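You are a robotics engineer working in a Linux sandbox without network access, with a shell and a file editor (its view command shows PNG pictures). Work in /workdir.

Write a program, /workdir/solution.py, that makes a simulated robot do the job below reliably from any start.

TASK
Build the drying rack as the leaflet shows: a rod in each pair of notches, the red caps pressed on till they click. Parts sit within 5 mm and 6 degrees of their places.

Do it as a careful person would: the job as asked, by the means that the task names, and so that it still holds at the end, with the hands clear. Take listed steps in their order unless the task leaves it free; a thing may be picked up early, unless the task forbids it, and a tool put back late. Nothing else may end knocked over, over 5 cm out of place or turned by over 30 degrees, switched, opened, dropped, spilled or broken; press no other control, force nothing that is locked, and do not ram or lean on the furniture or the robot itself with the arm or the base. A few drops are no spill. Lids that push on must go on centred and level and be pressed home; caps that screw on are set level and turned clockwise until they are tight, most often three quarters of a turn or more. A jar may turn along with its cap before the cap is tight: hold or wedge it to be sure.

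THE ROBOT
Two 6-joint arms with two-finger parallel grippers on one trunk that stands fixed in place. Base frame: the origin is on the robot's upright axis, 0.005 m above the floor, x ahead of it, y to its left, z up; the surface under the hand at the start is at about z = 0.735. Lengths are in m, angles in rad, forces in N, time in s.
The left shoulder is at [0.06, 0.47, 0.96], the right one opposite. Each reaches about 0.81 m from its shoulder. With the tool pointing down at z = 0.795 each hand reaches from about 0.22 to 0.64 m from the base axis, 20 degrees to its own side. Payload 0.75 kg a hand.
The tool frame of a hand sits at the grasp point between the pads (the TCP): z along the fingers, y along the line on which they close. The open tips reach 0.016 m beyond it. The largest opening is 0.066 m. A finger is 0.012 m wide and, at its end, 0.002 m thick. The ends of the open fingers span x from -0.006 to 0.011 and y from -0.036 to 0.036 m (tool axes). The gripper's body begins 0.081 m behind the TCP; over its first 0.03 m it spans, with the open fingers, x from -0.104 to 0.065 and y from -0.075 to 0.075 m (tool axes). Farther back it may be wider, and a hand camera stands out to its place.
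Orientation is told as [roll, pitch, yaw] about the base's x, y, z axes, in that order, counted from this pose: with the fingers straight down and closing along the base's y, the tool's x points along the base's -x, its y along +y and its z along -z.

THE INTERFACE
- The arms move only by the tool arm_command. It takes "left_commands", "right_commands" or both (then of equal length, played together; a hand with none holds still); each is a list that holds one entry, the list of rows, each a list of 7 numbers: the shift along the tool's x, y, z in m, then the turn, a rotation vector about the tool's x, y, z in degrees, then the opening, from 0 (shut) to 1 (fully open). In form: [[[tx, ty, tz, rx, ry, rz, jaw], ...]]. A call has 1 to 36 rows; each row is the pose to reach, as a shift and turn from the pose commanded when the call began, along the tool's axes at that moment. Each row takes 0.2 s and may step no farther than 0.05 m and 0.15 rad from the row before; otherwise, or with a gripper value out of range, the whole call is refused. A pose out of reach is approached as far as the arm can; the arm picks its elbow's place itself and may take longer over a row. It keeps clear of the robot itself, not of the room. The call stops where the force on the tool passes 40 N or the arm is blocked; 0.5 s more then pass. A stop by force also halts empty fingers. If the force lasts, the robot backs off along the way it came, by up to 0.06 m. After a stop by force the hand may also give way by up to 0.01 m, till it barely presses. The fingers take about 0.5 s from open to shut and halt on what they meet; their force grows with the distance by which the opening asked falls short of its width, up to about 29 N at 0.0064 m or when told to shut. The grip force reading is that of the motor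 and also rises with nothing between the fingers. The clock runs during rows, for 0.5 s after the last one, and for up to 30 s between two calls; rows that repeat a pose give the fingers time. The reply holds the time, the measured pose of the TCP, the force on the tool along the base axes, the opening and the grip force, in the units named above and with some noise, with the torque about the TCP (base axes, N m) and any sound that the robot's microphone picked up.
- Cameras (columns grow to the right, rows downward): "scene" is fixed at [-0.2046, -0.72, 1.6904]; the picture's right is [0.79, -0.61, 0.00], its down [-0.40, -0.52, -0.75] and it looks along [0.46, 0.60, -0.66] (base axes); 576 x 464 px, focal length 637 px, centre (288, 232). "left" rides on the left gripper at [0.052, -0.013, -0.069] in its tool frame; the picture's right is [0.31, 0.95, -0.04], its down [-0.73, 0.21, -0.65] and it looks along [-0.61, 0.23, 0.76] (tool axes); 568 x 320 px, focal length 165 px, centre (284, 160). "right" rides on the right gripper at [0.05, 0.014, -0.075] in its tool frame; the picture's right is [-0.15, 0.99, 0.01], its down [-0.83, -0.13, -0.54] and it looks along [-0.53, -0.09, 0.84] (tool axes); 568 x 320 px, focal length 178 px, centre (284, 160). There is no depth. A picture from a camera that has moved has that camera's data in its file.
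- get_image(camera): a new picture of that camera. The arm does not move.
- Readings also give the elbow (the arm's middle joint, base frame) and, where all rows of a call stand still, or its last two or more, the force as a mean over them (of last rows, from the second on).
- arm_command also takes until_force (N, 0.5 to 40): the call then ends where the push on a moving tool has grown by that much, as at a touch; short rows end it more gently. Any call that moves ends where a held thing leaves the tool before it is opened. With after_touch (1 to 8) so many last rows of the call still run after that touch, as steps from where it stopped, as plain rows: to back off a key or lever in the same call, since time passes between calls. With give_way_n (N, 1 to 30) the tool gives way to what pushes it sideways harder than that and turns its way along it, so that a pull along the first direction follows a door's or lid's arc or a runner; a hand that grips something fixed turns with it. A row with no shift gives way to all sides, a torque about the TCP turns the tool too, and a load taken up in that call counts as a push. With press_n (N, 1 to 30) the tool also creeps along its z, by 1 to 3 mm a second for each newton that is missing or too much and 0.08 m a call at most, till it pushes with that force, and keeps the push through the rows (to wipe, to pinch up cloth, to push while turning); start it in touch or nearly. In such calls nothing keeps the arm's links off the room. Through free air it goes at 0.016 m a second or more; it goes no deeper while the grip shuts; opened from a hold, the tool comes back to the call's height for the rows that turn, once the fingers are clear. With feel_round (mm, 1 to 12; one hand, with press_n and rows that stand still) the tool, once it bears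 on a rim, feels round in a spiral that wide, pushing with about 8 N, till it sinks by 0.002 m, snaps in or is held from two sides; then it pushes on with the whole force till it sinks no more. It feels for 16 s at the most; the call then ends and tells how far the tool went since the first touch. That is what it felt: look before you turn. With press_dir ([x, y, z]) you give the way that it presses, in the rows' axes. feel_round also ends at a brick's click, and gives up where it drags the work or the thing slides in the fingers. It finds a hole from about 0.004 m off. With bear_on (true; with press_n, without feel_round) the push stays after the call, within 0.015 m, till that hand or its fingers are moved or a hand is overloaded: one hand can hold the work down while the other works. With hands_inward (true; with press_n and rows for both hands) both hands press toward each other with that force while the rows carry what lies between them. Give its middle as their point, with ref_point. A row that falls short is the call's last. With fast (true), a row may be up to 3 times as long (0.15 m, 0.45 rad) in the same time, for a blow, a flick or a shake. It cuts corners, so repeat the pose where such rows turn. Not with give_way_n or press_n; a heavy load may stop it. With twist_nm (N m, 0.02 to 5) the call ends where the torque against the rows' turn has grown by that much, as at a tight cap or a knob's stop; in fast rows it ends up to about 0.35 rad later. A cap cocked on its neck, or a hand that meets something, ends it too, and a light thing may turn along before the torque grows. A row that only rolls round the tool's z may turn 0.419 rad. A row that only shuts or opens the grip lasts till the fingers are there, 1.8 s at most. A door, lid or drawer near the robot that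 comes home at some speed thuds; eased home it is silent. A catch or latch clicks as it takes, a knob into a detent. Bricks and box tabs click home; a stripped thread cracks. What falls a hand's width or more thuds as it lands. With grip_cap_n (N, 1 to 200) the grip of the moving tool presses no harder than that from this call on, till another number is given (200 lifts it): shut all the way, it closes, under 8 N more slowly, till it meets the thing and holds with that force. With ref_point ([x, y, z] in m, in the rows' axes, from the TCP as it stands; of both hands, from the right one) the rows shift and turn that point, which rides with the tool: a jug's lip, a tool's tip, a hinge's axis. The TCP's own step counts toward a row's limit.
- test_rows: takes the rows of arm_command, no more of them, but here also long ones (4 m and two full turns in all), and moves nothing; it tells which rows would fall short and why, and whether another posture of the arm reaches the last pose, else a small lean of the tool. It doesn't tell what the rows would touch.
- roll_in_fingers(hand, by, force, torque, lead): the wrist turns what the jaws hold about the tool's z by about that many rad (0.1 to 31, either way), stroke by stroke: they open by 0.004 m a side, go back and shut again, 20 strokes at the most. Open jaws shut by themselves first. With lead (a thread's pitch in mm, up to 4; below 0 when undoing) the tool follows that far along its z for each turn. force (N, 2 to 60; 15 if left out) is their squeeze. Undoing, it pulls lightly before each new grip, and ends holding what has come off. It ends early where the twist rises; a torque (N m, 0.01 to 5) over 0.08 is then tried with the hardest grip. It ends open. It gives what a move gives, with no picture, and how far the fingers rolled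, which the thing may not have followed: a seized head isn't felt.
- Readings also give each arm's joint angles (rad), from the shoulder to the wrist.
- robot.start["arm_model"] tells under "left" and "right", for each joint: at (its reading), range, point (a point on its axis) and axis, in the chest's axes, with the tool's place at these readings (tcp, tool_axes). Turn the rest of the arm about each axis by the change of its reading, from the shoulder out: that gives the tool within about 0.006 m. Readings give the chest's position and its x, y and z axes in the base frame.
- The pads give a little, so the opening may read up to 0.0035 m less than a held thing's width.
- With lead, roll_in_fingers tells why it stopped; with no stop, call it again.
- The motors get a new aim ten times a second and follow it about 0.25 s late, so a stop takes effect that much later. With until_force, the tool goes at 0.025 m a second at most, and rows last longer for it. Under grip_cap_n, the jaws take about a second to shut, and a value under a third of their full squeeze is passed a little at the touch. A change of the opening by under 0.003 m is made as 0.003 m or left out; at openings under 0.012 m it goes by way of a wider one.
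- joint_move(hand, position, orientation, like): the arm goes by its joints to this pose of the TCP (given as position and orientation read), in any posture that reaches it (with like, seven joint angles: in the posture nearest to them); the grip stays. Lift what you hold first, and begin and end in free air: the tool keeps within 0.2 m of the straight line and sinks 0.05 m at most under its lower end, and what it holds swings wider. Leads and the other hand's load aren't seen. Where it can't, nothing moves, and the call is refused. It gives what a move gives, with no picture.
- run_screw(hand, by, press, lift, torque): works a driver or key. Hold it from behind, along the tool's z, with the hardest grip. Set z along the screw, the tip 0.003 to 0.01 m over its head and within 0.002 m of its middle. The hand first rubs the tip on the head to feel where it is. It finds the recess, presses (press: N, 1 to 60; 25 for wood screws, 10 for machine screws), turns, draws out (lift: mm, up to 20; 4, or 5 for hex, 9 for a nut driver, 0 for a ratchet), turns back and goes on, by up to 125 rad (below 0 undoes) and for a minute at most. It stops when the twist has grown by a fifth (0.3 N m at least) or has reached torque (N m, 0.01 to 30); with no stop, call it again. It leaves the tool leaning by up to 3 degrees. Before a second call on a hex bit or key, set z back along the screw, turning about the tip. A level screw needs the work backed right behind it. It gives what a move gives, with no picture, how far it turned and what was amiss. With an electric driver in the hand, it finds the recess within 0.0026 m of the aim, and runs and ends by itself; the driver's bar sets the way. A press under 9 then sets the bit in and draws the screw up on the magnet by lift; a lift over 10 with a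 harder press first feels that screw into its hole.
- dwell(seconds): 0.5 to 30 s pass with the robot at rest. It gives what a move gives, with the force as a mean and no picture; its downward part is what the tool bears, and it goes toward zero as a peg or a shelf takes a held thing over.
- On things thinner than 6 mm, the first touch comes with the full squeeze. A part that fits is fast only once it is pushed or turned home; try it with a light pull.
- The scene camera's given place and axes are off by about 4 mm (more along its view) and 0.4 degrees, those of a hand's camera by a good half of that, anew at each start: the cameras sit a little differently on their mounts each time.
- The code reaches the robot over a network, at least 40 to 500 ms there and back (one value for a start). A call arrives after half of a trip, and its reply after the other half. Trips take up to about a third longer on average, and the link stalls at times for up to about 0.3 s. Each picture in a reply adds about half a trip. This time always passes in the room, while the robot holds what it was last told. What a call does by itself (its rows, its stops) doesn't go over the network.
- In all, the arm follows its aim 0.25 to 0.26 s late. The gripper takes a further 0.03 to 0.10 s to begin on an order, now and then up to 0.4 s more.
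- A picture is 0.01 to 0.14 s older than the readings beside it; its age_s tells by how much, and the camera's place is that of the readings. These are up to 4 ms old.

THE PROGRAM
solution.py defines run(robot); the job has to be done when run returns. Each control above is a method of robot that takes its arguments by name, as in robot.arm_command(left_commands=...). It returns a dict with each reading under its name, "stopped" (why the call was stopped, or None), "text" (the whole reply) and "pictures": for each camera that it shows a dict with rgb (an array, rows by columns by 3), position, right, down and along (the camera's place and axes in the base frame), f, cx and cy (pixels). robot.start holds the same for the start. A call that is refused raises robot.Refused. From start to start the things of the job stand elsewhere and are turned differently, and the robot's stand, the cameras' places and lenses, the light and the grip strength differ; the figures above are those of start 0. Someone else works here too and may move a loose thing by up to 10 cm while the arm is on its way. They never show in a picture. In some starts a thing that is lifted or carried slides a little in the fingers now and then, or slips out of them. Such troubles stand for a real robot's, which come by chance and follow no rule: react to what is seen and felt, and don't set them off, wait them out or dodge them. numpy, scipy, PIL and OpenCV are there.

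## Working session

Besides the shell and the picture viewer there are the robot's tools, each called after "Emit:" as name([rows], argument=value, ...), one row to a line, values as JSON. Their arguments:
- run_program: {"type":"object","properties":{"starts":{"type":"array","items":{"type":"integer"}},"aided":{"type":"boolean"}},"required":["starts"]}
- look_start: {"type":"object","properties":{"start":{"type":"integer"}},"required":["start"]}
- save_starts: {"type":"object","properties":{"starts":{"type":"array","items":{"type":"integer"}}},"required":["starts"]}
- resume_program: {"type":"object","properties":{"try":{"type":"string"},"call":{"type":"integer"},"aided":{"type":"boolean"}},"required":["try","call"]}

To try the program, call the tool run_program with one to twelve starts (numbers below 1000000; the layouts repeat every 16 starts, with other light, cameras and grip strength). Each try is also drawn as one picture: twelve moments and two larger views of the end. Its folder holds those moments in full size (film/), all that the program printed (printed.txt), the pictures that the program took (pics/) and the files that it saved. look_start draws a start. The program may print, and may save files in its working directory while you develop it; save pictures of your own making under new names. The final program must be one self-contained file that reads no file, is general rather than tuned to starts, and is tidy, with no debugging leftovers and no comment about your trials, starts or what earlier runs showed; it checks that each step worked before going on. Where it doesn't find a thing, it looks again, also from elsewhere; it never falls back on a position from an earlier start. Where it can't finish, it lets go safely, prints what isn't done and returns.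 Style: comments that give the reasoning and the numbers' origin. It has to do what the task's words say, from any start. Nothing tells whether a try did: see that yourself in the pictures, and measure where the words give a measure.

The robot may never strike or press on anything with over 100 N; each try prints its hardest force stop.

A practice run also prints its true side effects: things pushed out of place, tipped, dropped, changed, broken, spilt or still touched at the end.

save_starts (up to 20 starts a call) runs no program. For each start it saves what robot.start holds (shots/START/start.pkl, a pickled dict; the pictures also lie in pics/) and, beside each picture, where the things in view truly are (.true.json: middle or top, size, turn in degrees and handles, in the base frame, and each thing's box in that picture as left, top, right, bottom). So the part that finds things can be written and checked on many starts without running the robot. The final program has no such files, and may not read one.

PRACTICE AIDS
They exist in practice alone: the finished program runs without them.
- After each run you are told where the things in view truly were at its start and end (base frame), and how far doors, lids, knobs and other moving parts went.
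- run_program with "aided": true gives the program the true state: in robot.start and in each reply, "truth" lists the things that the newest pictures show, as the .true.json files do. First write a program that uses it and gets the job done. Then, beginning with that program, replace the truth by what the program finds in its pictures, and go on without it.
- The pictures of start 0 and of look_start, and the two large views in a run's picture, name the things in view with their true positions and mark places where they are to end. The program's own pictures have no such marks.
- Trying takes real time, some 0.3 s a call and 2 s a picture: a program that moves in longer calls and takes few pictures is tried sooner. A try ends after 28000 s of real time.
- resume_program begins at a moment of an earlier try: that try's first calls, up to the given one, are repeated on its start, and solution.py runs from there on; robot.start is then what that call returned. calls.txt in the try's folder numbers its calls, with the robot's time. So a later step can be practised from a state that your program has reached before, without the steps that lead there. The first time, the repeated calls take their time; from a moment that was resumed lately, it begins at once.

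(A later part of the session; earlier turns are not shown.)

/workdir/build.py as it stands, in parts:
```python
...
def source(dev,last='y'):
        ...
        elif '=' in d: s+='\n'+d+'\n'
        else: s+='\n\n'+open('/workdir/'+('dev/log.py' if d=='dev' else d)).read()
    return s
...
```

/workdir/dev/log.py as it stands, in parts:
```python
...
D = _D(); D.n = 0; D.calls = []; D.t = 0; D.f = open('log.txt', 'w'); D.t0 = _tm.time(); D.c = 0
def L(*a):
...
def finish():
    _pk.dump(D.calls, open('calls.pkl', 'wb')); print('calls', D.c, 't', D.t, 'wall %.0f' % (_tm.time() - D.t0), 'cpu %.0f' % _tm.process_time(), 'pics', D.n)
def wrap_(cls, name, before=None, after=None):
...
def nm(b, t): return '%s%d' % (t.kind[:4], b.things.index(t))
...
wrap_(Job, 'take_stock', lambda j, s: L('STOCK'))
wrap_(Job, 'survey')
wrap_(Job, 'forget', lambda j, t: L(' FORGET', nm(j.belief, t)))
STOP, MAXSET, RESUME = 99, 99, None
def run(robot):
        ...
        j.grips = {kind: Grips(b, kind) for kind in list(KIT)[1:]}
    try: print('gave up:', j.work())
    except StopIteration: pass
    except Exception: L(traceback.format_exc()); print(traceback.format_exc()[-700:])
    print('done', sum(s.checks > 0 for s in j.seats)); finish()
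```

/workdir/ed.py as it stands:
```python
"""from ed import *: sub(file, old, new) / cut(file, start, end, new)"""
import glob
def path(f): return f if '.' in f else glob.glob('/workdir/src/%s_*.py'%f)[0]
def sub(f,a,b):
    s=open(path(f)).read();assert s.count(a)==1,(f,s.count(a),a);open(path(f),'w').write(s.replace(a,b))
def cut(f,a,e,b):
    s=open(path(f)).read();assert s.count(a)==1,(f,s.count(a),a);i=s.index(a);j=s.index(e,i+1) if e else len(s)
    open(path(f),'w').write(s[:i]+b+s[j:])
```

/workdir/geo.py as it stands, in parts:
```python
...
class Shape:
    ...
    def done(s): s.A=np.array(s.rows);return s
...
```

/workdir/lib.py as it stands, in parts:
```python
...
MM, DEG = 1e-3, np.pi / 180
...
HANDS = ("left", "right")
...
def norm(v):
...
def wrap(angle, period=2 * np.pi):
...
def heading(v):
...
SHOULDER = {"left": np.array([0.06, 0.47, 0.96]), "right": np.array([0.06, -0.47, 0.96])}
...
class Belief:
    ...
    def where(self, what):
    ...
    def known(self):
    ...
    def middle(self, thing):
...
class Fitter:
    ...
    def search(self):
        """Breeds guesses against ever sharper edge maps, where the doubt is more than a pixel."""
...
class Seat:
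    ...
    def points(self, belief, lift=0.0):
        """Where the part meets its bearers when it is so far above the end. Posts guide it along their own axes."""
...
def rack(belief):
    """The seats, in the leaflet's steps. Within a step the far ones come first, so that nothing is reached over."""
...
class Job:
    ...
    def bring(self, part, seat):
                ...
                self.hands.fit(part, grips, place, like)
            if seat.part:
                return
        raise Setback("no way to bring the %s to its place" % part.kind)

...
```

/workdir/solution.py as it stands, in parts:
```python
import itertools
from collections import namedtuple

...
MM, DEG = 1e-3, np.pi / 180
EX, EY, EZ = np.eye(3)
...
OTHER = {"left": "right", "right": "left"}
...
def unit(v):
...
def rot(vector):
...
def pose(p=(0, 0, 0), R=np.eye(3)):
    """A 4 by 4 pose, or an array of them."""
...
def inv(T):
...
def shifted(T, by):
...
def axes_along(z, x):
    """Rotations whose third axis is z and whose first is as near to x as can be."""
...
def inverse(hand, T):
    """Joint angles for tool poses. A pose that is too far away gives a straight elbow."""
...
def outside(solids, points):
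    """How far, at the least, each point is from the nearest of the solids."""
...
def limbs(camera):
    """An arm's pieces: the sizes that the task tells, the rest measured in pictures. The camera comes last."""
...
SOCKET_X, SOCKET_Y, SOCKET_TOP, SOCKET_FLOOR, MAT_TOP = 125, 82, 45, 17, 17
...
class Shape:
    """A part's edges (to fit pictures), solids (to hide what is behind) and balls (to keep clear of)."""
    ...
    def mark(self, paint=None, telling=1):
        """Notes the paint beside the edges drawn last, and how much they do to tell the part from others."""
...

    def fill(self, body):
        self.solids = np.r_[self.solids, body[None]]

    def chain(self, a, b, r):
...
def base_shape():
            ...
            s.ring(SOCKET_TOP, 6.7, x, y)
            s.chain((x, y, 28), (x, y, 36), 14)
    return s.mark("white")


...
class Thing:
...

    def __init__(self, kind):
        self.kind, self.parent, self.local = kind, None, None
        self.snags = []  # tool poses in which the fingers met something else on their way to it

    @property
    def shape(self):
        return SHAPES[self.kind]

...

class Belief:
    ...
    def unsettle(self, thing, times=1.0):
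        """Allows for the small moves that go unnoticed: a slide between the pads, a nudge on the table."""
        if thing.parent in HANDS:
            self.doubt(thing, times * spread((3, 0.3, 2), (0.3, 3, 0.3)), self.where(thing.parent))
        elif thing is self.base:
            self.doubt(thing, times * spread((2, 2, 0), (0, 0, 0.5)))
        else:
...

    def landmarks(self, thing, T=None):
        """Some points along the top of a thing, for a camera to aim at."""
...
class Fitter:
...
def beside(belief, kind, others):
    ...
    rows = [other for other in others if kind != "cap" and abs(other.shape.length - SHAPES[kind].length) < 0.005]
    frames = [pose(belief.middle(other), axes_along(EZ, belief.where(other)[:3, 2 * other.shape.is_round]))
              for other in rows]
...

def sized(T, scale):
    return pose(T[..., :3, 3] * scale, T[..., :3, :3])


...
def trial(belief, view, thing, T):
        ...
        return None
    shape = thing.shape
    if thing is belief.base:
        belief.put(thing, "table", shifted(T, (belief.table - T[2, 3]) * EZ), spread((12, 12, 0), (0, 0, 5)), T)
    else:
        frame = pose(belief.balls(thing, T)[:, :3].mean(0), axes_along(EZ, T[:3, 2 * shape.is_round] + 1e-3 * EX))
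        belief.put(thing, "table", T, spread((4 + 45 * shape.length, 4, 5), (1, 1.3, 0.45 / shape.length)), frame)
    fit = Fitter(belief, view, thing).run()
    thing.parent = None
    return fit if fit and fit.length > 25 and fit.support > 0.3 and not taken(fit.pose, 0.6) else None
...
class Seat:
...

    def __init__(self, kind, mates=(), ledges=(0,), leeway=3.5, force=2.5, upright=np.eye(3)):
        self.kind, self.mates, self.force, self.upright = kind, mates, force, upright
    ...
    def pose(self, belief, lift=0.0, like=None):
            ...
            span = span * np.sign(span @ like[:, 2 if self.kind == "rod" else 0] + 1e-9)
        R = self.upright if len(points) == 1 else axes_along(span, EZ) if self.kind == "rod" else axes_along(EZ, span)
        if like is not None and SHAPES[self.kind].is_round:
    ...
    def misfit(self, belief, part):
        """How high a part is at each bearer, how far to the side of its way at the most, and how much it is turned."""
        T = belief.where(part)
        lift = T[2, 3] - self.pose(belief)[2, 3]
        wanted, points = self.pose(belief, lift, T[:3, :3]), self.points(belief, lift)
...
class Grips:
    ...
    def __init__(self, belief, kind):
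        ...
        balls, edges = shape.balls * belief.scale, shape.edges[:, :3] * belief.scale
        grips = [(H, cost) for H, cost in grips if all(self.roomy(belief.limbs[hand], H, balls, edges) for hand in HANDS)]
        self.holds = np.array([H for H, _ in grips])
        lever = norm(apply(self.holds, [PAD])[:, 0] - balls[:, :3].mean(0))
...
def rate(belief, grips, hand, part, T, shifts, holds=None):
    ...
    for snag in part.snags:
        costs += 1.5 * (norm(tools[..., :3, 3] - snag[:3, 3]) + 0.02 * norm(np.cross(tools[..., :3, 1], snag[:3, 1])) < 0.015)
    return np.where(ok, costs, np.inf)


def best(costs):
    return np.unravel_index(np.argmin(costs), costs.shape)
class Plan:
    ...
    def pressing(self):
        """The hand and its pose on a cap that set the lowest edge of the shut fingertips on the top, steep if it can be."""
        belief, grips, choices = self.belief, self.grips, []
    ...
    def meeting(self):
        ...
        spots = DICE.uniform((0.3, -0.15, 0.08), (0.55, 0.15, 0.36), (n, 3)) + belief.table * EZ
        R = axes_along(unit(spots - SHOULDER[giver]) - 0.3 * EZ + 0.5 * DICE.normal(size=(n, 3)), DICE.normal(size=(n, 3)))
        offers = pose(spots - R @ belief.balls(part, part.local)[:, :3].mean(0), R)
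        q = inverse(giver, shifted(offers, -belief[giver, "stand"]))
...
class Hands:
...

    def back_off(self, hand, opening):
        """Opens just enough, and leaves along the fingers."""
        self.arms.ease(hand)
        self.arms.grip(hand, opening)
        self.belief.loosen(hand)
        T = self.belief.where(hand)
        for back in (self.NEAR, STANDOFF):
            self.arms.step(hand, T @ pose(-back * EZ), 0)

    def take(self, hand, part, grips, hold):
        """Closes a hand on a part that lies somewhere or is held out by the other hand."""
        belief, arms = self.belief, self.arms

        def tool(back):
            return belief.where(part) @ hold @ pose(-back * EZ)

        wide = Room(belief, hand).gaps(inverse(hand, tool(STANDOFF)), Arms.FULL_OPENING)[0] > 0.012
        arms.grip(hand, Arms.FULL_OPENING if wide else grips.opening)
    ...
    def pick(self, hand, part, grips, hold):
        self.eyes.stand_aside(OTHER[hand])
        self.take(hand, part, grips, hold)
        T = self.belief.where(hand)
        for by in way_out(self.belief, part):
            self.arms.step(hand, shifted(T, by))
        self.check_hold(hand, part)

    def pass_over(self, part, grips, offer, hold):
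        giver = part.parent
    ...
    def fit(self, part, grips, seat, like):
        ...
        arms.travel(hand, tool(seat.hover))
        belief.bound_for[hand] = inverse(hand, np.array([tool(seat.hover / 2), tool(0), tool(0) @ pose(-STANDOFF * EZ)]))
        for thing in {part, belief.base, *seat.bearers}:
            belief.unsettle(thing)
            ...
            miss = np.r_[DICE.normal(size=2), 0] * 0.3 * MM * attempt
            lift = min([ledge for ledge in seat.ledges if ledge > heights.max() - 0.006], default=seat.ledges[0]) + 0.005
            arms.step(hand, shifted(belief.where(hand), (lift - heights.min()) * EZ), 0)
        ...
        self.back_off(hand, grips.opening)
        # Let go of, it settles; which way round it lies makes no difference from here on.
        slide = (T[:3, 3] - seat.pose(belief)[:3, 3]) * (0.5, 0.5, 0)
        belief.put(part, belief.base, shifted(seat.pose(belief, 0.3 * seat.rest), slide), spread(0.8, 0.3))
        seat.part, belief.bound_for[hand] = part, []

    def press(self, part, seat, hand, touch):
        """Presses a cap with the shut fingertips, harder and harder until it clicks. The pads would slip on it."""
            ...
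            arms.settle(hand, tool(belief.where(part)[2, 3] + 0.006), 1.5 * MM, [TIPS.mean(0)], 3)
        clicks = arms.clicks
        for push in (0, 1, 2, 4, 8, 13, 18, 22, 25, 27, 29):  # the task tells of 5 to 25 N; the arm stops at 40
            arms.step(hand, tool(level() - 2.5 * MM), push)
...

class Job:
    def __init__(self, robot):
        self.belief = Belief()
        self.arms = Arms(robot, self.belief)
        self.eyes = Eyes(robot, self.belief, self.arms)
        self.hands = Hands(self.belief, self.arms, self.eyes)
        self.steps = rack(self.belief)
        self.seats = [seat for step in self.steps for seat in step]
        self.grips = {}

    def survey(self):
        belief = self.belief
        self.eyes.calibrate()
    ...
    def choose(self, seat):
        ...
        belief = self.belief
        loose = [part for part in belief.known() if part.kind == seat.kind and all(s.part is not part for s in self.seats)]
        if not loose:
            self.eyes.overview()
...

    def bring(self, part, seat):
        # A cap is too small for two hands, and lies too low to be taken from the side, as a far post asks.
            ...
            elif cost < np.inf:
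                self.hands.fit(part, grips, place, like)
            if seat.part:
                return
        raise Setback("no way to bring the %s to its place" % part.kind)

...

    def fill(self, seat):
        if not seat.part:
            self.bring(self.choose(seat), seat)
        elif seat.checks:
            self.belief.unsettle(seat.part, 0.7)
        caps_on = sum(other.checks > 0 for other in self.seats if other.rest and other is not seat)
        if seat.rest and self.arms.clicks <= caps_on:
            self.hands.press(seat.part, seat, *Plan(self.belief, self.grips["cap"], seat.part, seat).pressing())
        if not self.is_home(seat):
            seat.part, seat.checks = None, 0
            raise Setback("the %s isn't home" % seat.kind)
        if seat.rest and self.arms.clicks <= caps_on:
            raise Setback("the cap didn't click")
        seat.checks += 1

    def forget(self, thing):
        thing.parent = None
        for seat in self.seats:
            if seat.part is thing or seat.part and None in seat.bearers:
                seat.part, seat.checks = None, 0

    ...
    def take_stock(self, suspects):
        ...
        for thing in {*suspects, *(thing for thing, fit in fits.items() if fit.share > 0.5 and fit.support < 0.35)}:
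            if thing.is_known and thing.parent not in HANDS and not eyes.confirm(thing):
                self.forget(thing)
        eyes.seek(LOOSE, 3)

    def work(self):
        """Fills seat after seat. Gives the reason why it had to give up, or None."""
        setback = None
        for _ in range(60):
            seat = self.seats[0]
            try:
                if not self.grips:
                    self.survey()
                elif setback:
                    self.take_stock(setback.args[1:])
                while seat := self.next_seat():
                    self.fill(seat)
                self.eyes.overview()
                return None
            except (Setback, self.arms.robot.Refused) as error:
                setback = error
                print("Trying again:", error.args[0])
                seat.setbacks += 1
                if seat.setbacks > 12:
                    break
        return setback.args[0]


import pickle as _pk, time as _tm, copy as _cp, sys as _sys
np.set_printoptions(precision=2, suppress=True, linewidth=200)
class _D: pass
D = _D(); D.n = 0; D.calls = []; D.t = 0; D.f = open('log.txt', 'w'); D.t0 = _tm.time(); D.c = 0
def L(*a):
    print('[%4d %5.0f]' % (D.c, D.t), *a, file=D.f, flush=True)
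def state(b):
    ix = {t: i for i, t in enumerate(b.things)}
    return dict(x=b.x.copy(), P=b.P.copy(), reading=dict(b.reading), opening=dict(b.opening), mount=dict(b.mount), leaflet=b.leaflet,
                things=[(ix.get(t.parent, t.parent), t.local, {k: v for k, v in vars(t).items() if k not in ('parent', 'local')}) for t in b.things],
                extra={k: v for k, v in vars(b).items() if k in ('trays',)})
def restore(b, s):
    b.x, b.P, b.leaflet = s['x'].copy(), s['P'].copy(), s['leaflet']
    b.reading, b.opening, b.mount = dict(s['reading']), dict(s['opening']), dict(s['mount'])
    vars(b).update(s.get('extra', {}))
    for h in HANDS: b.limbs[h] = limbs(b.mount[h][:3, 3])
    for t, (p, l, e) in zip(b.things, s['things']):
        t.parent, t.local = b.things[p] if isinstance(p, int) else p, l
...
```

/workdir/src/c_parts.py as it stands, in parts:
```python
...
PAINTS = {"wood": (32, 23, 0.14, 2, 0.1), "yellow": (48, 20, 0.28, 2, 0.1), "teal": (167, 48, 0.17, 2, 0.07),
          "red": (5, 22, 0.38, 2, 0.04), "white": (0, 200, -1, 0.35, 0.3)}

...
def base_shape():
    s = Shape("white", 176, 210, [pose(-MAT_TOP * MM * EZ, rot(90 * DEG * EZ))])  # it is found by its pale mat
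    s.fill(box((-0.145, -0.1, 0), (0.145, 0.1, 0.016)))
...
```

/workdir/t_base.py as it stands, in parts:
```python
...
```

```bash
cd /workdir && cat t_plan.py; for d in runs/01[345]_*; do echo $d $(grep -A1 -E "TEXT.*(snap|click)" $d/log.txt | grep -oE "push [0-9.]+ F \[[^]]*\]" | tr '\n' ' '); done; grep -B12 -A8 SETBACK runs/015_start79/log.txt | cut -c1-170
```

```text
"""feasibility of all plans from the true layouts"""
from off import *
def world(s):
    b,V=fresh(start(s));T=truth(s);tb=[t for t in T if 'base' in t['name']][0];k=tb['size'][0]/.29
    b.x[b.slot['scale']]=np.log(k);b.x[b.slot['table']]=tb['foot_top_z'][0]-.738;z=spread(.1,.01)
    for t in T:
        kind=[n for n in KIT if all(w in t['name'].split() for w in n.split())][0];th=b.missing(kind)[0];R=rot(t['yaw']*DEG*EZ);c=np.array(t['centre'])
        if kind in('post','rod'): R=R@rot(90*DEG*EX)*1;R=R@rot(np.pi*EX) if kind=='post' else R;P=pose(c-(kind=='post')*.098*k*R[:,2],R)
        else:
            if 'rail' in kind: R=R@rot(90*DEG*EZ)
            P=pose([*c[:2],t['foot_top_z'][0]],R)
        b.put(th,'table',P,z)
    rods=sorted([t for t in b.known() if t.kind=='rod'],key=lambda t:b.middle(t)[1])
    b.put(b.missing('rod')[0],'table',shifted(b.where(rods[-1]),b.middle(rods[-1])-b.middle(rods[-2])),z)
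    ps=sorted([t for t in b.known() if t.kind=='post' or 'rail' in t.kind],key=lambda t:b.middle(t)[0]);a,e=b.middle(ps[0]),b.middle(ps[-1]);n=np.cross(unit((e-a)*[1,1,0]),EZ)
    for f in (0,.4,.75,1): p=a+f*(e-a)+n*.125*k;b.put(b.missing('cap')[0],'table',pose([*p[:2],b.table+.005]),z)
    return b
def descr(H):
    return 'at%s z%s x%s'%((apply(H,[PAD])[0]/MM).round().astype(int),H[:3,2].round(1),H[:3,0].round(1))
if __name__=='__main__':
  for s in map(int,sys.argv[1:]):
    b=world(s);j=Job.__new__(Job);j.belief=b;j.steps=rack(b);j.seats=sum(j.steps,[]);t0=time.time()
    j.grips={k:Grips(b,k) for k in list(KIT)[1:]};o='%d %s'%(s,b.where(b.base)[:2,3]);last=None
    while (seat:=j.next_seat()):
        part=j.choose(seat);g=j.grips[part.kind]
        stops=[Seat("cap", [(rail, (x, 0, TOOTH))]) for x in (-36,0,36) for rail in j.seats if part.kind == "cap" and rail.kind == "yellow rail"]
        p=Plan(b,g,part,seat,stops);c,h,H=p.picking();w=h[0]
        while c<np.inf and stops and len(w)<8:
            part.parent,part.local=h,inv(H);_,pl,_=p.setting()
            if pl is seat: break
            b.put(part,'table',pl.pose(b),spread(0,0));_,h,H=p.picking();w+='_'+h[0]
        if c<np.inf:
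            part.parent,part.local=h,inv(H)
            while p.passing().min()<p.setting()[0]:
                try: X,H=p.meeting()
                except Setback: w+='!';break
                h=OTHER[h];part.parent,part.local=h,inv(H);w+=h[0]
            if 'rail' in part.kind: w+='(%s%d)'%('side' if abs(H[2,1])>.5 else 'top' if apply(H,[PAD])[0,2]<.014 else 'sh',apply(H,[PAD])[0,0]/MM)
            if 'post' in part.kind: w+='(%d%s)'%(apply(H,[PAD])[0,2]/MM,'v^'[int(H[2,0]>0)])
        o+=(' | ' if part.kind!=last else ' ')+'%s%.1f'%(w,c);last=part.kind
        b.put(part,b.base,seat.pose(b),spread(0,0));seat.part=part;seat.checks=2
    print(o,'%.0fs'%(time.time()-t0),flush=True)
runs/013_start12
runs/013_start3 push 13.0 F [-0.1 -0.4 16.5] push 13.0 F [-1.6 3.0 16.2]
runs/013_start32
runs/014_start48 push 18.0 F [-0.1 0.3 23.9] push 8.0 F [0.4 -1.8 17.9] push 13.0 F [1.1 -1.8 17.7] push 18.0 F [0.3 -0.4 21.9]
runs/014_start49
runs/014_start50
runs/014_start52 push 13.0 F [2.7 -2.4 16.5] push 13.0 F [0.6 0.1 18.8] push 13.0 F [-1.7 1.2 17.6] push 18.0 F [-1.3 -1.6 23.5]
runs/014_start53 push 8.0 F [-2.1 1.1 11.6] push 18.0 F [-0.5 -0.8 21.1] push 13.0 F [0.6 -1.0 16.9]
runs/014_start55 push 13.0 F [0.9 -0.4 17.2]
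runs/014_start56
runs/014_start61 push 18.0 F [-0.9 -0.5 20.1] push 13.0 F [0.2 0.0 15.7] push 13.0 F [0.1 0.4 20.2] push 18.0 F [2.2 -1.8 27.5]
runs/015_start65 push 13.0 F [0.2 0.8 17.3] push 18.0 F [-0.6 -0.9 21.2] push 18.0 F [0.6 -1.9 21.7] push 18.0 F [1.0 2.0 22.8]
runs/015_start66 push 13.0 F [-1.0 0.2 19.3] push 8.0 F [-1.6 0.5 16.1] push 22.0 F [1.7 -2.8 33.5] push 13.0 F [-0.1 -0.3 19.0]
runs/015_start69 push 18.0 F [2.7 -1.4 19.7] push 13.0 F [0.0 -0.5 17.1] push 13.0 F [0.5 -0.1 19.2] push 13.0 F [-0.9 -0.4 18.5]
runs/015_start71
runs/015_start72 push 8.0 F [-0.9 -1.1 13.2] push 8.0 F [-1.4 -1.0 14.0] push 13.0 F [-1.2 1.3 15.8] push 13.0 F [2.8 1.2 22.0]
runs/015_start74 push 18.0 F [0.2 -0.4 20.8] push 18.0 F [-0.5 1.2 21.4] push 18.0 F [-2.2 -1.3 21.3] push 8.0 F [0.8 -2.4 17.2]
runs/015_start78 push 13.0 F [0.8 -0.6 17.8] push 13.0 F [-0.6 0.7 15.8] push 13.0 F [-1.7 1.4 16.8] push 18.0 F [1.4 0.8 26.5]
runs/015_start79 push 13.0 F [-0.9 0.1 15.7] push 22.0 F [-0.1 0.8 22.4] push 8.0 F [-3.0 2.1 13.4] push 8.0 F [-1.2 0.1 16.6]
[ 768  1031]   measured cap7 h [17.0] aside 0.6 turn 0.3 sd [0.4 0.3 0.4] at[-1  0 12] z[-0.6 -0.4 -0.7] x[ 0.6  0.3 -0.7]
[ 769  1033]     step r z228.2 off [-0.7 0.0 -5.1 0.0 0.1 0.3] push 0.0 F [2.9 2.9 -0.2] o19.5
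[ 770  1034]     step r z221.8 off [-0.2 0.4 1.3 0.2 -0.0 0.3] push 1.5 F [2.8 2.4 -0.3] o19.5
[ 771  1034]     step r z217.0 off [0.7 0.4 1.7 0.2 -0.3 0.2] push 0.9 F [4.4 6.1 0.4] o19.5
[ 772  1035]     step r z211.4 off [0.1 2.2 2.6 0.2 0.4 0.4] push 0.9 F [4.2 3.9 2.7] o19.5
[ 773  1036]     step r z211.6 off [-0.0 -0.3 -0.2 -0.1 -0.0 -0.0] push 0.0 F [3.3 3.9 1.4] o19.5
[ 774  1036]   see v239 left  base0 0.83/216(0.4,0.2) yell4 0.71/1029(0.7,0.2) post17 0.84/47(1.0,0.2)
[ 775  1036]   see v240 right  yell4 0.69/641(0.5,0.2) post17 0.83/143(0.5,0.3) cap7 0.31/39(0.0,0.0)
[ 776  1039]    travel l vantage [56.1 15.9 93.6] q [-0.3 0.8 1.7 -2.4 1.3 0.2] off 1.0
[ 777  1039]   see v241 left  base0 0.69/332(0.5,0.1) yell4 0.67/730(0.7,0.1) post17 0.75/79(0.7,0.1)
[ 778  1041]    travel l vantage [55.7 8.5 91.7] q [-0.5 0.7 1.6 -2.3 0.8 0.3] off 1.0
[ 779  1041]   see v242 left  base0 0.86/772(0.4,0.1) yell4 0.73/1009(0.3,0.1) post17 0.71/144(0.7,0.3)
[ 779  1041] SETBACK in measure the cap isn't where it should be
[ 779  1041] STOCK
[ 780  1043]     step r z232.1 off [0.5 1.3 -0.5 0.2 -0.2 0.3] push 0.0 F [1.0 -0.3 -2.1] o19.5
[ 781  1044]     step r z256.0 off [0.6 0.9 -3.9 -0.2 0.0 0.2] push 0.0 F [-2.8 -2.7 -1.4] o19.5
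[ 782  1048]    travel l stand_aside [53.6 59.3 98.7] q [0.3 0.5 1.1 -0.0 1.6 0.3] off 2.5
[ 783  1052]    travel r stand_aside [54.5 -59.3 98.6] q [-0.2 0.5 1.1 -0.0 1.5 0.7] off 0.9
[ 784  1052]   see v243 scene  base0 0.67/667(0.5,0.1)
[ 784  1052]   see v243 scene  teal1 0.47/235(0.3,0.0) teal2 0.20/182(0.3,0.0) yell3 0.68/480(0.4,0.1) yell4 0.74/486(0.3,0.0) cap5 0.78/62(0.7,0.1) cap6 0.79/63(0.7,0.1)
[ 784  1052]  SEEK 3 missing []
```

```bash
cd /workdir && export OMP_NUM_THREADS=1; cat > t_reach.py <<'E'
from t_plan import *
for s in range(16):
    b=world(s);B=b.where(b.base);steps=rack(b)
    P=np.array([seat.points(b)[0] for seat in steps[0]])
    d=np.min([norm((P-SHOULDER[h])[:,:2]) for h in HANDS],0)
    print(s,B[:2,3],'%.0f'%(wrap(heading(B[:3,1]),np.pi)/DEG),np.sort(d),'xmin %.2f'%P[:,0].min(),'far part %.2f'%max(min(norm((b.middle(t)-SHOULDER[h])[:2]) for h in HANDS) for t in b.known()))
E
python t_reach.py; grep -h "^\[.*SEAT" runs/*_start40/log.txt | head -3
```

```text
0 [0.42 0.14] 16 [0.35 0.45 0.56 0.63] xmin 0.31 far part 0.66
1 [0.52 0.03] -14 [0.51 0.53 0.62 0.66] xmin 0.41 far part 0.64
2 [0.4  0.17] 24 [0.32 0.4  0.54 0.59] xmin 0.28 far part 0.67
3 [ 0.48 -0.1 ] -7 [0.41 0.54 0.55 0.69] xmin 0.38 far part 0.57
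4 [ 0.52 -0.  ] -15 [0.51 0.53 0.6  0.68] xmin 0.41 far part 0.65
5 [ 0.57 -0.06] -4 [0.51 0.59 0.64 0.73] xmin 0.48 far part 0.65
6 [ 0.51 -0.05] -15 [0.47 0.56 0.57 0.69] xmin 0.40 far part 0.61
7 [ 0.48 -0.  ] 21 [0.49 0.51 0.56 0.66] xmin 0.36 far part 0.66
8 [ 0.56 -0.14] -32 [0.46 0.54 0.68 0.74] xmin 0.43 far part 0.62
9 [0.49 0.06] 11 [0.45 0.54 0.56 0.68] xmin 0.39 far part 0.60
10 [0.53 0.05] 24 [0.48 0.56 0.58 0.74] xmin 0.40 far part 0.69
11 [0.46 0.  ] 15 [0.48 0.49 0.56 0.63] xmin 0.35 far part 0.62
12 [0.52 0.  ] -8 [0.51 0.52 0.63 0.66] xmin 0.43 far part 0.66
13 [0.57 0.03] 19 [0.53 0.59 0.62 0.74] xmin 0.45 far part 0.71
14 [ 0.55 -0.03] -4 [0.51 0.55 0.64 0.69] xmin 0.45 far part 0.66
15 [ 0.5  -0.12] -20 [0.42 0.52 0.61 0.71] xmin 0.39 far part 0.61
```

```bash
cd /workdir && export OMP_NUM_THREADS=1; cat > t_slide.py <<'E'
import re,glob,sys,numpy as np
for d in sorted(glob.glob('runs/'+sys.argv[1])):
    last=None;o=[]
    for l in open(d+'/log.txt'):
        m=re.search(r'(TAKE \w+|measured) (\w+).*at\[(.*?)\] z\[(.*?)\]',l)
        if m:
            p,z=(np.array(m[i].split(),float) for i in(3,4))
            if m[1]=='measured' and last and last[0]==m[2]:
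                dp,dz=np.linalg.norm(p-last[1]),np.degrees(np.linalg.norm(z-last[2]))
                if dp>3.9 or dz>9: o.append('%s %s %.0fmm %.0fdeg'%(l[1:5],m[2],dp,dz))
            last=m[2],p,z
    print(d,o)
E
python t_slide.py '01[2345]*'
```

```text
runs/012_start12 []
runs/012_start3 []
runs/012_start32 []
runs/013_start12 []
runs/013_start3 ['1029 cap7 5mm 10deg']
runs/013_start32 []
runs/014_start48 []
runs/014_start49 [' 637 rod9 1mm 13deg']
runs/014_start50 [' 496 rod10 4mm 6deg', ' 833 cap7 4mm 8deg']
runs/014_start52 [' 811 cap5 2mm 10deg']
runs/014_start53 [' 250 post20 0mm 13deg']
runs/014_start55 [' 252 post18 8mm 6deg', ' 300 post20 6mm 6deg']
runs/014_start56 [' 370 teal1 5mm 0deg']
runs/014_start61 [' 437 rod16 4mm 0deg', ' 892 cap8 5mm 0deg']
runs/015_start65 []
runs/015_start66 [' 567 rod14 4mm 6deg', ' 610 rod16 11mm 0deg', '1087 rod10 13mm 0deg', '1152 rod15 13mm 6deg', '1196 rod9 19mm 0deg', '1245 rod12 9mm 0deg']
runs/015_start69 [' 453 rod16 6mm 0deg', '1057 rod12 5mm 0deg']
runs/015_start71 []
runs/015_start72 [' 486 rod10 5mm 0deg']
runs/015_start74 []
runs/015_start78 []
runs/015_start79 [' 443 rod9 4mm 0deg']
```

```bash
cd /workdir && export OMP_NUM_THREADS=1; cat > e1.py <<'E'
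from ed import *
sub('c','''          "red": (5, 22, 0.38, 2, 0.04), "white": (0, 200, -1, 0.35, 0.3)}''',
'''          "red": (5, 22, 0.38, 2, 0.04), "mint": (155, 85, -1, 0.42, 0.2), "white": (0, 200, -1, 0.35, 0.3)}''')
sub('c','Shape("white", 176, 210, [pose(-MAT_TOP * MM * EZ, rot(90 * DEG * EZ))])  # it is found by its pale mat','Shape("mint", 176, 210, [pose(-MAT_TOP * MM * EZ, rot(90 * DEG * EZ))])  # it is looked for by its mat')
sub('c','''            s.chain((x, y, 28), (x, y, 36), 14)
    return s.mark()''','''            s.chain((x, y, 28), (x, y, 36), 14)
    return s.mark("white")''')
# berth: the frame in which a lying part is told
sub('d','''        self.snags = []  # tool poses in which the fingers met something else on their way to it
''','''        self.snags = []     # tool poses in which the fingers met something else on their way to it
        self.origin = None  # the berth that it was taken from
''')
sub('d','''    def landmarks(self''','''    def berth(self, thing, T=None):
        """A level frame at the middle of a lying part, with x along it."""
        T = self.where(thing) if T is None else T
        return pose(self.balls(thing, T)[:, :3].mean(0), axes_along(EZ, T[:3, 2 * thing.shape.is_round] + 1e-3 * EX))

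    def landmarks(self''')
cut('e','''    frames = [pose(belief.middle(other)''','''

def sized''','''    return [belief.berth(other) @ pose(side * EY) for other in rows for side in (-0.037, 0.037)]
''')
cut('e','''    shape = thing.shape
    if thing is belief.base:''','''    fit = Fitter(belief, view, thing).run()
    thing.parent''','''    if thing is belief.base:
        belief.put(thing, "table", shifted(T, (belief.table - T[2, 3]) * EZ), spread((12, 12, 0), (0, 0, 5)), T)
    else:  # the longer a bar, the less sure its ends and the surer its direction
        length = thing.shape.length
        belief.put(thing, "table", T, spread((4 + 45 * length, 4, 5), (1, 1.3, 0.45 / length)), belief.berth(thing, T))
''')
cut('h','''    def __init__(self, kind, mates''','''    @property
    def bearers''','''    def __init__(self, kind, mates=(), ledges=(0,), leeway=3.5, force=2.5):
        self.kind, self.mates, self.force = kind, mates, force
        self.ledges, self.leeway = np.array(ledges) * MM, leeway * MM
        self.rest = 0.0055 if kind == "cap" and ledges[0] else 0  # a cap is only started on its pin, and pressed later
        self.part, self.setbacks = None, 0
        self.checks = 0  # how often the part was found to be home
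        self.clicks = 0  # how many had been heard before it came

''')
sub('h','R = self.upright if len','R = np.eye(3) if len')
sub('i','''        grips = [(H, cost) for H, cost in grips if all(self.roomy(belief.limbs[hand], H, balls, edges) for hand in HANDS)]
''','''        grips = [grip for grip in grips if all(self.roomy(arm, grip[0], balls, edges) for arm in belief.limbs.values())]
''')
sub('i','''        costs += 1.5 * (norm(tools[..., :3, 3] - snag[:3, 3]) + 0.02 * norm(np.cross(tools[..., :3, 1], snag[:3, 1])) < 0.015)
''','''        unlike = norm(tools[..., :3, 3] - snag[:3, 3]) + 0.02 * norm(np.cross(tools[..., :3, 1], snag[:3, 1]))
        costs += 1.5 * (unlike < 0.015)
''')
sub('i','''"""The hand and its pose on a cap that set the lowest edge of the shut fingertips on the top, steep if it can be."""''',
'''"""The hand, and its pose that sets the lowest edge of the shut fingertips on a cap, as steeply as can be."""''')
sub('i','''        R = axes_along(unit(spots - SHOULDER[giver]) - 0.3 * EZ + 0.5 * DICE.normal(size=(n, 3)), DICE.normal(size=(n, 3)))
''','''        lean, roll = DICE.normal(size=(2, n, 3))
        R = axes_along(unit(spots - SHOULDER[giver]) - 0.3 * EZ + 0.5 * lean, roll)
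''')
sub('i','''def best(costs):''','''def resting_place(belief, grips, part):
    """A pose to lay a held part down in: the one it came from, where it can't roll, or else a free spot near that."""
    hold, rests = inv(part.local)[None], sized(np.array(part.shape.lying + part.shape.tumbled), belief.scale)
    for scatter in np.linspace(0, 0.5, 200):
        x, y = (part.origin[:2, 3] + scatter * DICE.normal(size=2)).clip((0.25, -0.65), (0.72, 0.65))
        berth = pose((x, y, belief.table + 0.02), rot(8 * scatter * DICE.normal() * EZ) @ part.origin[:3, :3])
        for T in berth @ rests:
            if all(apart(belief.balls(part, T), belief.balls(other)) > 0.004 for other in belief.on("table")):
                costs = rate(belief, grips, part.parent, part, T, [0.05 * EZ], hold)[0]
                if costs.min() < np.inf and outside(belief.solids([belief.base]), belief.balls(part, T)[:, :3]).min() > 0.01:
                    return T @ grips.twins[costs.argmin()]
    raise Setback("no place to lay the %s down" % part.kind)


def best(costs):''')
cut('i','''        for T in berth @ rests:''','''    raise Setback("no place''','''        for T in berth @ rests:
            balls = belief.balls(part, T)
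            if np.all(outside(solids, balls[:, :3]) > balls[:, 3] + 3 * MM):
                costs = rate(belief, grips, part.parent, part, T, [0.05 * EZ], inv(part.local)[None])[0]
                if costs.min() < np.inf:
                    return T @ grips.twins[costs.argmin()]
''')
sub('i','''    hold, rests = inv(part.local)[None], sized(np.array(part.shape.lying + part.shape.tumbled), belief.scale)
''','''    rests = sized(np.array(part.shape.lying + part.shape.tumbled), belief.scale)
    solids = belief.solids(belief.on("table"))
''')
sub('j','''        self.eyes.stand_aside(OTHER[hand])
        self.take(hand, part, grips, hold)
''','''        if part.parent == "table":
            part.origin = self.belief.berth(part)
        self.eyes.stand_aside(OTHER[hand])
        self.take(hand, part, grips, hold)
''')
sub('j','''    def pass_over(self''','''    def lay_down(self, part, grips):
        """Lowers a held part until something bears it, and only then lets go."""
        belief, arms, hand = self.belief, self.arms, part.parent
        T = resting_place(belief, grips, part)
        tool = T @ inv(part.local)
        self.eyes.stand_aside(OTHER[hand])
        arms.travel(hand, shifted(tool, 0.05 * EZ))
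        arms.settle(hand, shifted(tool, 0.025 * EZ), 1.5 * MM)
        height, push = np.inf, 0
        while push < 4:
            height, before = belief.where(hand)[2, 3] - tool[2, 3], height
            push += 2 * (before - height < 1.5 * MM)
            arms.step(hand, shifted(tool, (height - 4 * MM) * EZ), push)
        self.let_go(part, grips, "table", T, spread(4, 3))

    def pass_over(self''')
cut('j','''    def back_off(self''','''    def take(self''','''    def back_off(self, hand, opening):
        """Opens just enough, and leaves along the fingers."""
        self.arms.ease(hand)
        self.arms.grip(hand, opening)
        self.belief.loosen(hand)
        T = self.belief.where(hand)
        for back in (self.NEAR, STANDOFF):
            self.arms.step(hand, T @ pose(-back * EZ), 0)

    def let_go(self, part, grips, parent, T, sigma):
        """The part is booked to its new place first, so that it isn't taken for lost if the hand snags on leaving."""
        hand = part.parent
        self.belief.put(part, parent, T, sigma)
        self.belief.bound_for[hand] = []
        self.back_off(hand, grips.opening)

''')
cut('j','''        belief.bound_for[hand] = inverse(''','''        for thing in {part''','''        way_down = np.array([tool(seat.hover / 2), tool(0), tool(0) @ pose(-STANDOFF * EZ)])
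        belief.bound_for[hand] = inverse(hand, way_down)
''')
sub('j','''            arms.ease(hand)
            for thing in {part''','''            if seat.rest and arms.clicks > seat.clicks:
                break
            arms.ease(hand)
            for thing in {part''')
cut('j','''            lift = min([ledge''','''            arms.step(hand, shifted''','''            lift = 0.005 + min(seat.ledges[seat.ledges > heights.max() - 0.006], default=seat.ledges[0])
''')
cut('j','''        T = belief.where(part)
        self.back_off''','''    def press(''','''        # Let go of, it settles; which way round it lies makes no difference from here on.
        slide = (belief.where(part) - seat.pose(belief))[:3, 3] * (0.5, 0.5, 0)
        seat.part = part
        self.let_go(part, grips, belief.base, shifted(seat.pose(belief, 0.3 * seat.rest), slide), spread(0.8, 0.3))

''')
cut('j','''        clicks = arms.clicks
''','''        arms.ease(hand)
        arms.step(hand, tool(level() + 0.035)''','''        # The task tells of 5 to 25 N. The reading has the joints' friction in it, and at 40 N the arm stops by itself.
        for push in (0, 1, 2, 4, 8, 13, 17, 20, 23, 26, 29, 32, 35):
            arms.step(hand, tool(level() - 2.5 * MM), push)
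            slid_off = level() < seat.pose(belief)[2, 3] - 0.005
            if arms.clicks > seat.clicks or slid_off or norm(arms.reply[hand + "_wrist_force"]) > 34 + 2 * seat.setbacks:
                break
''')
sub('j','''            if arms.clicks > seat.clicks or slid_off or norm(arms.reply[hand + "_wrist_force"]) > 34 + 2 * seat.setbacks:
''','''            hard = norm(arms.reply[hand + "_wrist_force"]) > 34 + 2 * seat.setbacks
            if arms.clicks > seat.clicks or slid_off or hard:
''')
cut('k','''class Job:''','''    def survey''','''class Job:
    def __init__(self, robot):
        self.belief = Belief()
        self.arms = Arms(robot, self.belief)
        self.eyes = Eyes(robot, self.belief, self.arms)
        self.hands = Hands(self.belief, self.arms, self.eyes)
        self.steps = rack(self.belief)
        self.seats = [seat for step in self.steps for seat in step]
        self.grips = {}
        self.troubles = Setback, robot.Refused, np.linalg.LinAlgError

''')
cut('k','''        loose = [part for part in belief.known()''','''        if not loose''','''        seated = [other.part for other in self.seats]
        loose = [part for part in belief.known() if part.kind == seat.kind and part not in seated]
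''')
sub('k','''    def bring(self''','''    def empty_hands(self, but=None):
        for hand in HANDS:
            for part in self.belief.on(hand):
                if part is not but:
                    self.hands.lay_down(part, self.grips[part.kind])

    def bring(self''')
sub('k','''                self.hands.fit(part, grips, place, like)
''','''                self.hands.fit(part, grips, place, like)
            else:  # it has slid into a hold that leads nowhere
                self.hands.lay_down(part, grips)
''')
cut('k','''    def fill(self''','''    def forget(''','''    def fill(self, seat):
        """Does what is left to do for a seat, and checks it."""
        part = seat.part or self.choose(seat)
        self.empty_hands(but=part)
        if not seat.part:
            seat.clicks = self.arms.clicks
            self.bring(part, seat)
        elif seat.checks:
            self.belief.unsettle(part, 0.7)
        if seat.rest and self.arms.clicks == seat.clicks:
            self.hands.press(part, seat, *Plan(self.belief, self.grips["cap"], part, seat).pressing())
        clicked = seat.rest and self.arms.clicks > seat.clicks  # that tells more surely than a picture
        if not clicked and not self.is_home(seat):
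            seat.part, seat.checks = None, 0
            raise Setback("the %s isn't home" % seat.kind)
        if seat.rest and not clicked:
            raise Setback("the cap didn't click")
        seat.checks += 1

''')
sub('k','''            if thing.is_known and thing.parent not in HANDS and not eyes.confirm(thing):
''','''            if thing.parent in HANDS:
                belief.unsettle(thing, 3)
            elif thing.is_known and not eyes.confirm(thing):
''')
cut('k','''    def work(self''',None,'''    def work(self):
        """Fills seat after seat, and gives up only when one of them has brought a dozen setbacks."""
        seat, suspects = self.seats[0], None
        while seat.setbacks <= 12:
            try:
                if not self.grips:
                    self.survey()
                elif suspects is not None:
                    self.take_stock(suspects)
                    if seat.setbacks % 4 == 3:  # a fresh grip may help where trying again hasn't
                        self.empty_hands()
                while self.next_seat():
                    seat = self.next_seat()
                    self.fill(seat)
                    if not self.next_seat():
                        self.take_stock(())
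                return
            except self.troubles as error:
                print("Setback:", error.args[0])
                suspects = error.args[1:] if isinstance(error, Setback) else ()
                seat.setbacks += 1

    def leave(self):
        """Leaves nothing in the hands and both arms clear of the work, and tells what isn't done."""
        for _ in range(4):
            try:
                for hand in HANDS:
                    self.get_clear(hand)
                self.empty_hands()
                self.eyes.overview()
                break
            except self.troubles as error:
                print("Setback:", error.args[0])
        undone = [seat.kind for seat in self.seats if not seat.checks]
        for kind in dict.fromkeys(undone):
            print("Not done: %d of the %d %ss." % (undone.count(kind), KIT[kind], kind))
        if not undone:
            print("The rack is built, and all caps have clicked.")


def run(robot):
    job = Job(robot)
    try:
        job.work()
    finally:
        job.leave()
''')
sub('a','''import itertools
''','''"""Builds the drying rack: posts, teal rails, lower rods, yellow rails, red caps, upper rods.

The arms' readings are off by far more than the fits allow, so all aiming is done by sight. Edge models of the
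parts are laid onto the pictures of all three cameras, and one filter keeps the parts' poses together with the
errors of arms and cameras. A part is lined up over its seat until the pictures agree, lowered by feel, and looked
at again after the hand has let go. Whatever goes wrong is a Setback: the robot takes stock and tries anew.
"""
import itertools
''')
sub('dev/log.py','''    try: print('gave up:', j.work())
    except StopIteration: pass
''','''    try:
        try: j.work()
        except StopIteration: pass
        L('LEAVE'); j.leave()
''')
sub('dev/log.py',"""'pics', D.n)""","""'pics', D.n, 'MB', __import__('resource').getrusage(0).ru_maxrss // 1000)""")
sub('dev/log.py',"""wrap_(Job, 'survey')""","""wrap_(Job, 'survey')
wrap_(Hands, 'lay_down', lambda s, part, g: L(' LAYDOWN', nm(s.belief, part)))""")
E
python e1.py && python build.py && awk 'length>120{print FILENAME": "FNR": "length}' src/*.py; python -m pyflakes solution.py 2>&1 | head; wc solution.py
```

```text
python3.13: No module named pyflakes
  2068  13699 106005 solution.py
```

```bash
cd /workdir && export OMP_NUM_THREADS=1; cat > dev/laydown.py <<'E'
import os as _os
if _os.getcwd().split('start')[-1] in ('80', '93'):
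    _pick, _tested = Hands.pick, set()
    def pick(self, hand, part, grips, hold):
        _pick(self, hand, part, grips, hold)
        if part.kind not in _tested:
            _tested.add(part.kind); self.eyes.stand_aside(hand); self.lay_down(part, grips); raise Setback('test of laying down')
    Hands.pick = pick
E
python - <<'E'
from ed import *
sub('k','''            if seat.part:
                return
        raise Setback("no way''','''            if seat.part:
                return
        raise Setback("no way''')
E
python t_base.py | cut -c1-130 | tail -18; python build.py dev dev/laydown.py MAXSET=14
```

```text
runs/014_start53 [0, 1] [(np.float64(1.43), 8), (np.float64(1.4), 7)]
runs/014_start55 [0, 1] [(np.float64(1.7), 10), (np.float64(1.7), 11), (np.float64(1.69), 10)]
runs/014_start56 [0] [(np.float64(1.57), 13), (np.float64(1.53), 19), (np.float64(1.31), 14)]
runs/014_start61 [0, 2] [(np.float64(1.81), 5), (np.float64(1.81), 5), (np.float64(1.75), 6), (np.float64(0.68), 80)]
runs/015_start65 [0] [(np.float64(1.71), 3), (np.float64(1.69), 4), (np.float64(1.68), 6)]
runs/015_start66 [0] [(np.float64(1.65), 8), (np.float64(1.64), 8), (np.float64(1.64), 7)]
runs/015_start69 [0] [(np.float64(1.74), 3), (np.float64(1.74), 3), (np.float64(0.6), 63)]
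runs/015_start71 [0] [(np.float64(1.92), 9), (np.float64(1.91), 9), (np.float64(1.91), 8), (np.float64(0.67), 59)]
runs/015_start72 [0, 2] [(np.float64(1.7), 4), (np.float64(1.7), 5)]
runs/015_start74 [0, 1] [(np.float64(1.78), 8), (np.float64(1.78), 8), (np.float64(0.67), 54)]
runs/015_start78 [0] [(np.float64(1.83), 0), (np.float64(1.83), 0), (np.float64(0.68), 66)]
runs/015_start79 [0] [(np.float64(1.55), 3), (np.float64(1.55), 4), (np.float64(1.55), 3), (np.float64(0.64), 15)]
8 0.7475792922049305
9 0.8421088532140284
10 0.6071802705067297
11 0.8169362696754294
12 0.7846544357843007
13 0.7609246286316
```

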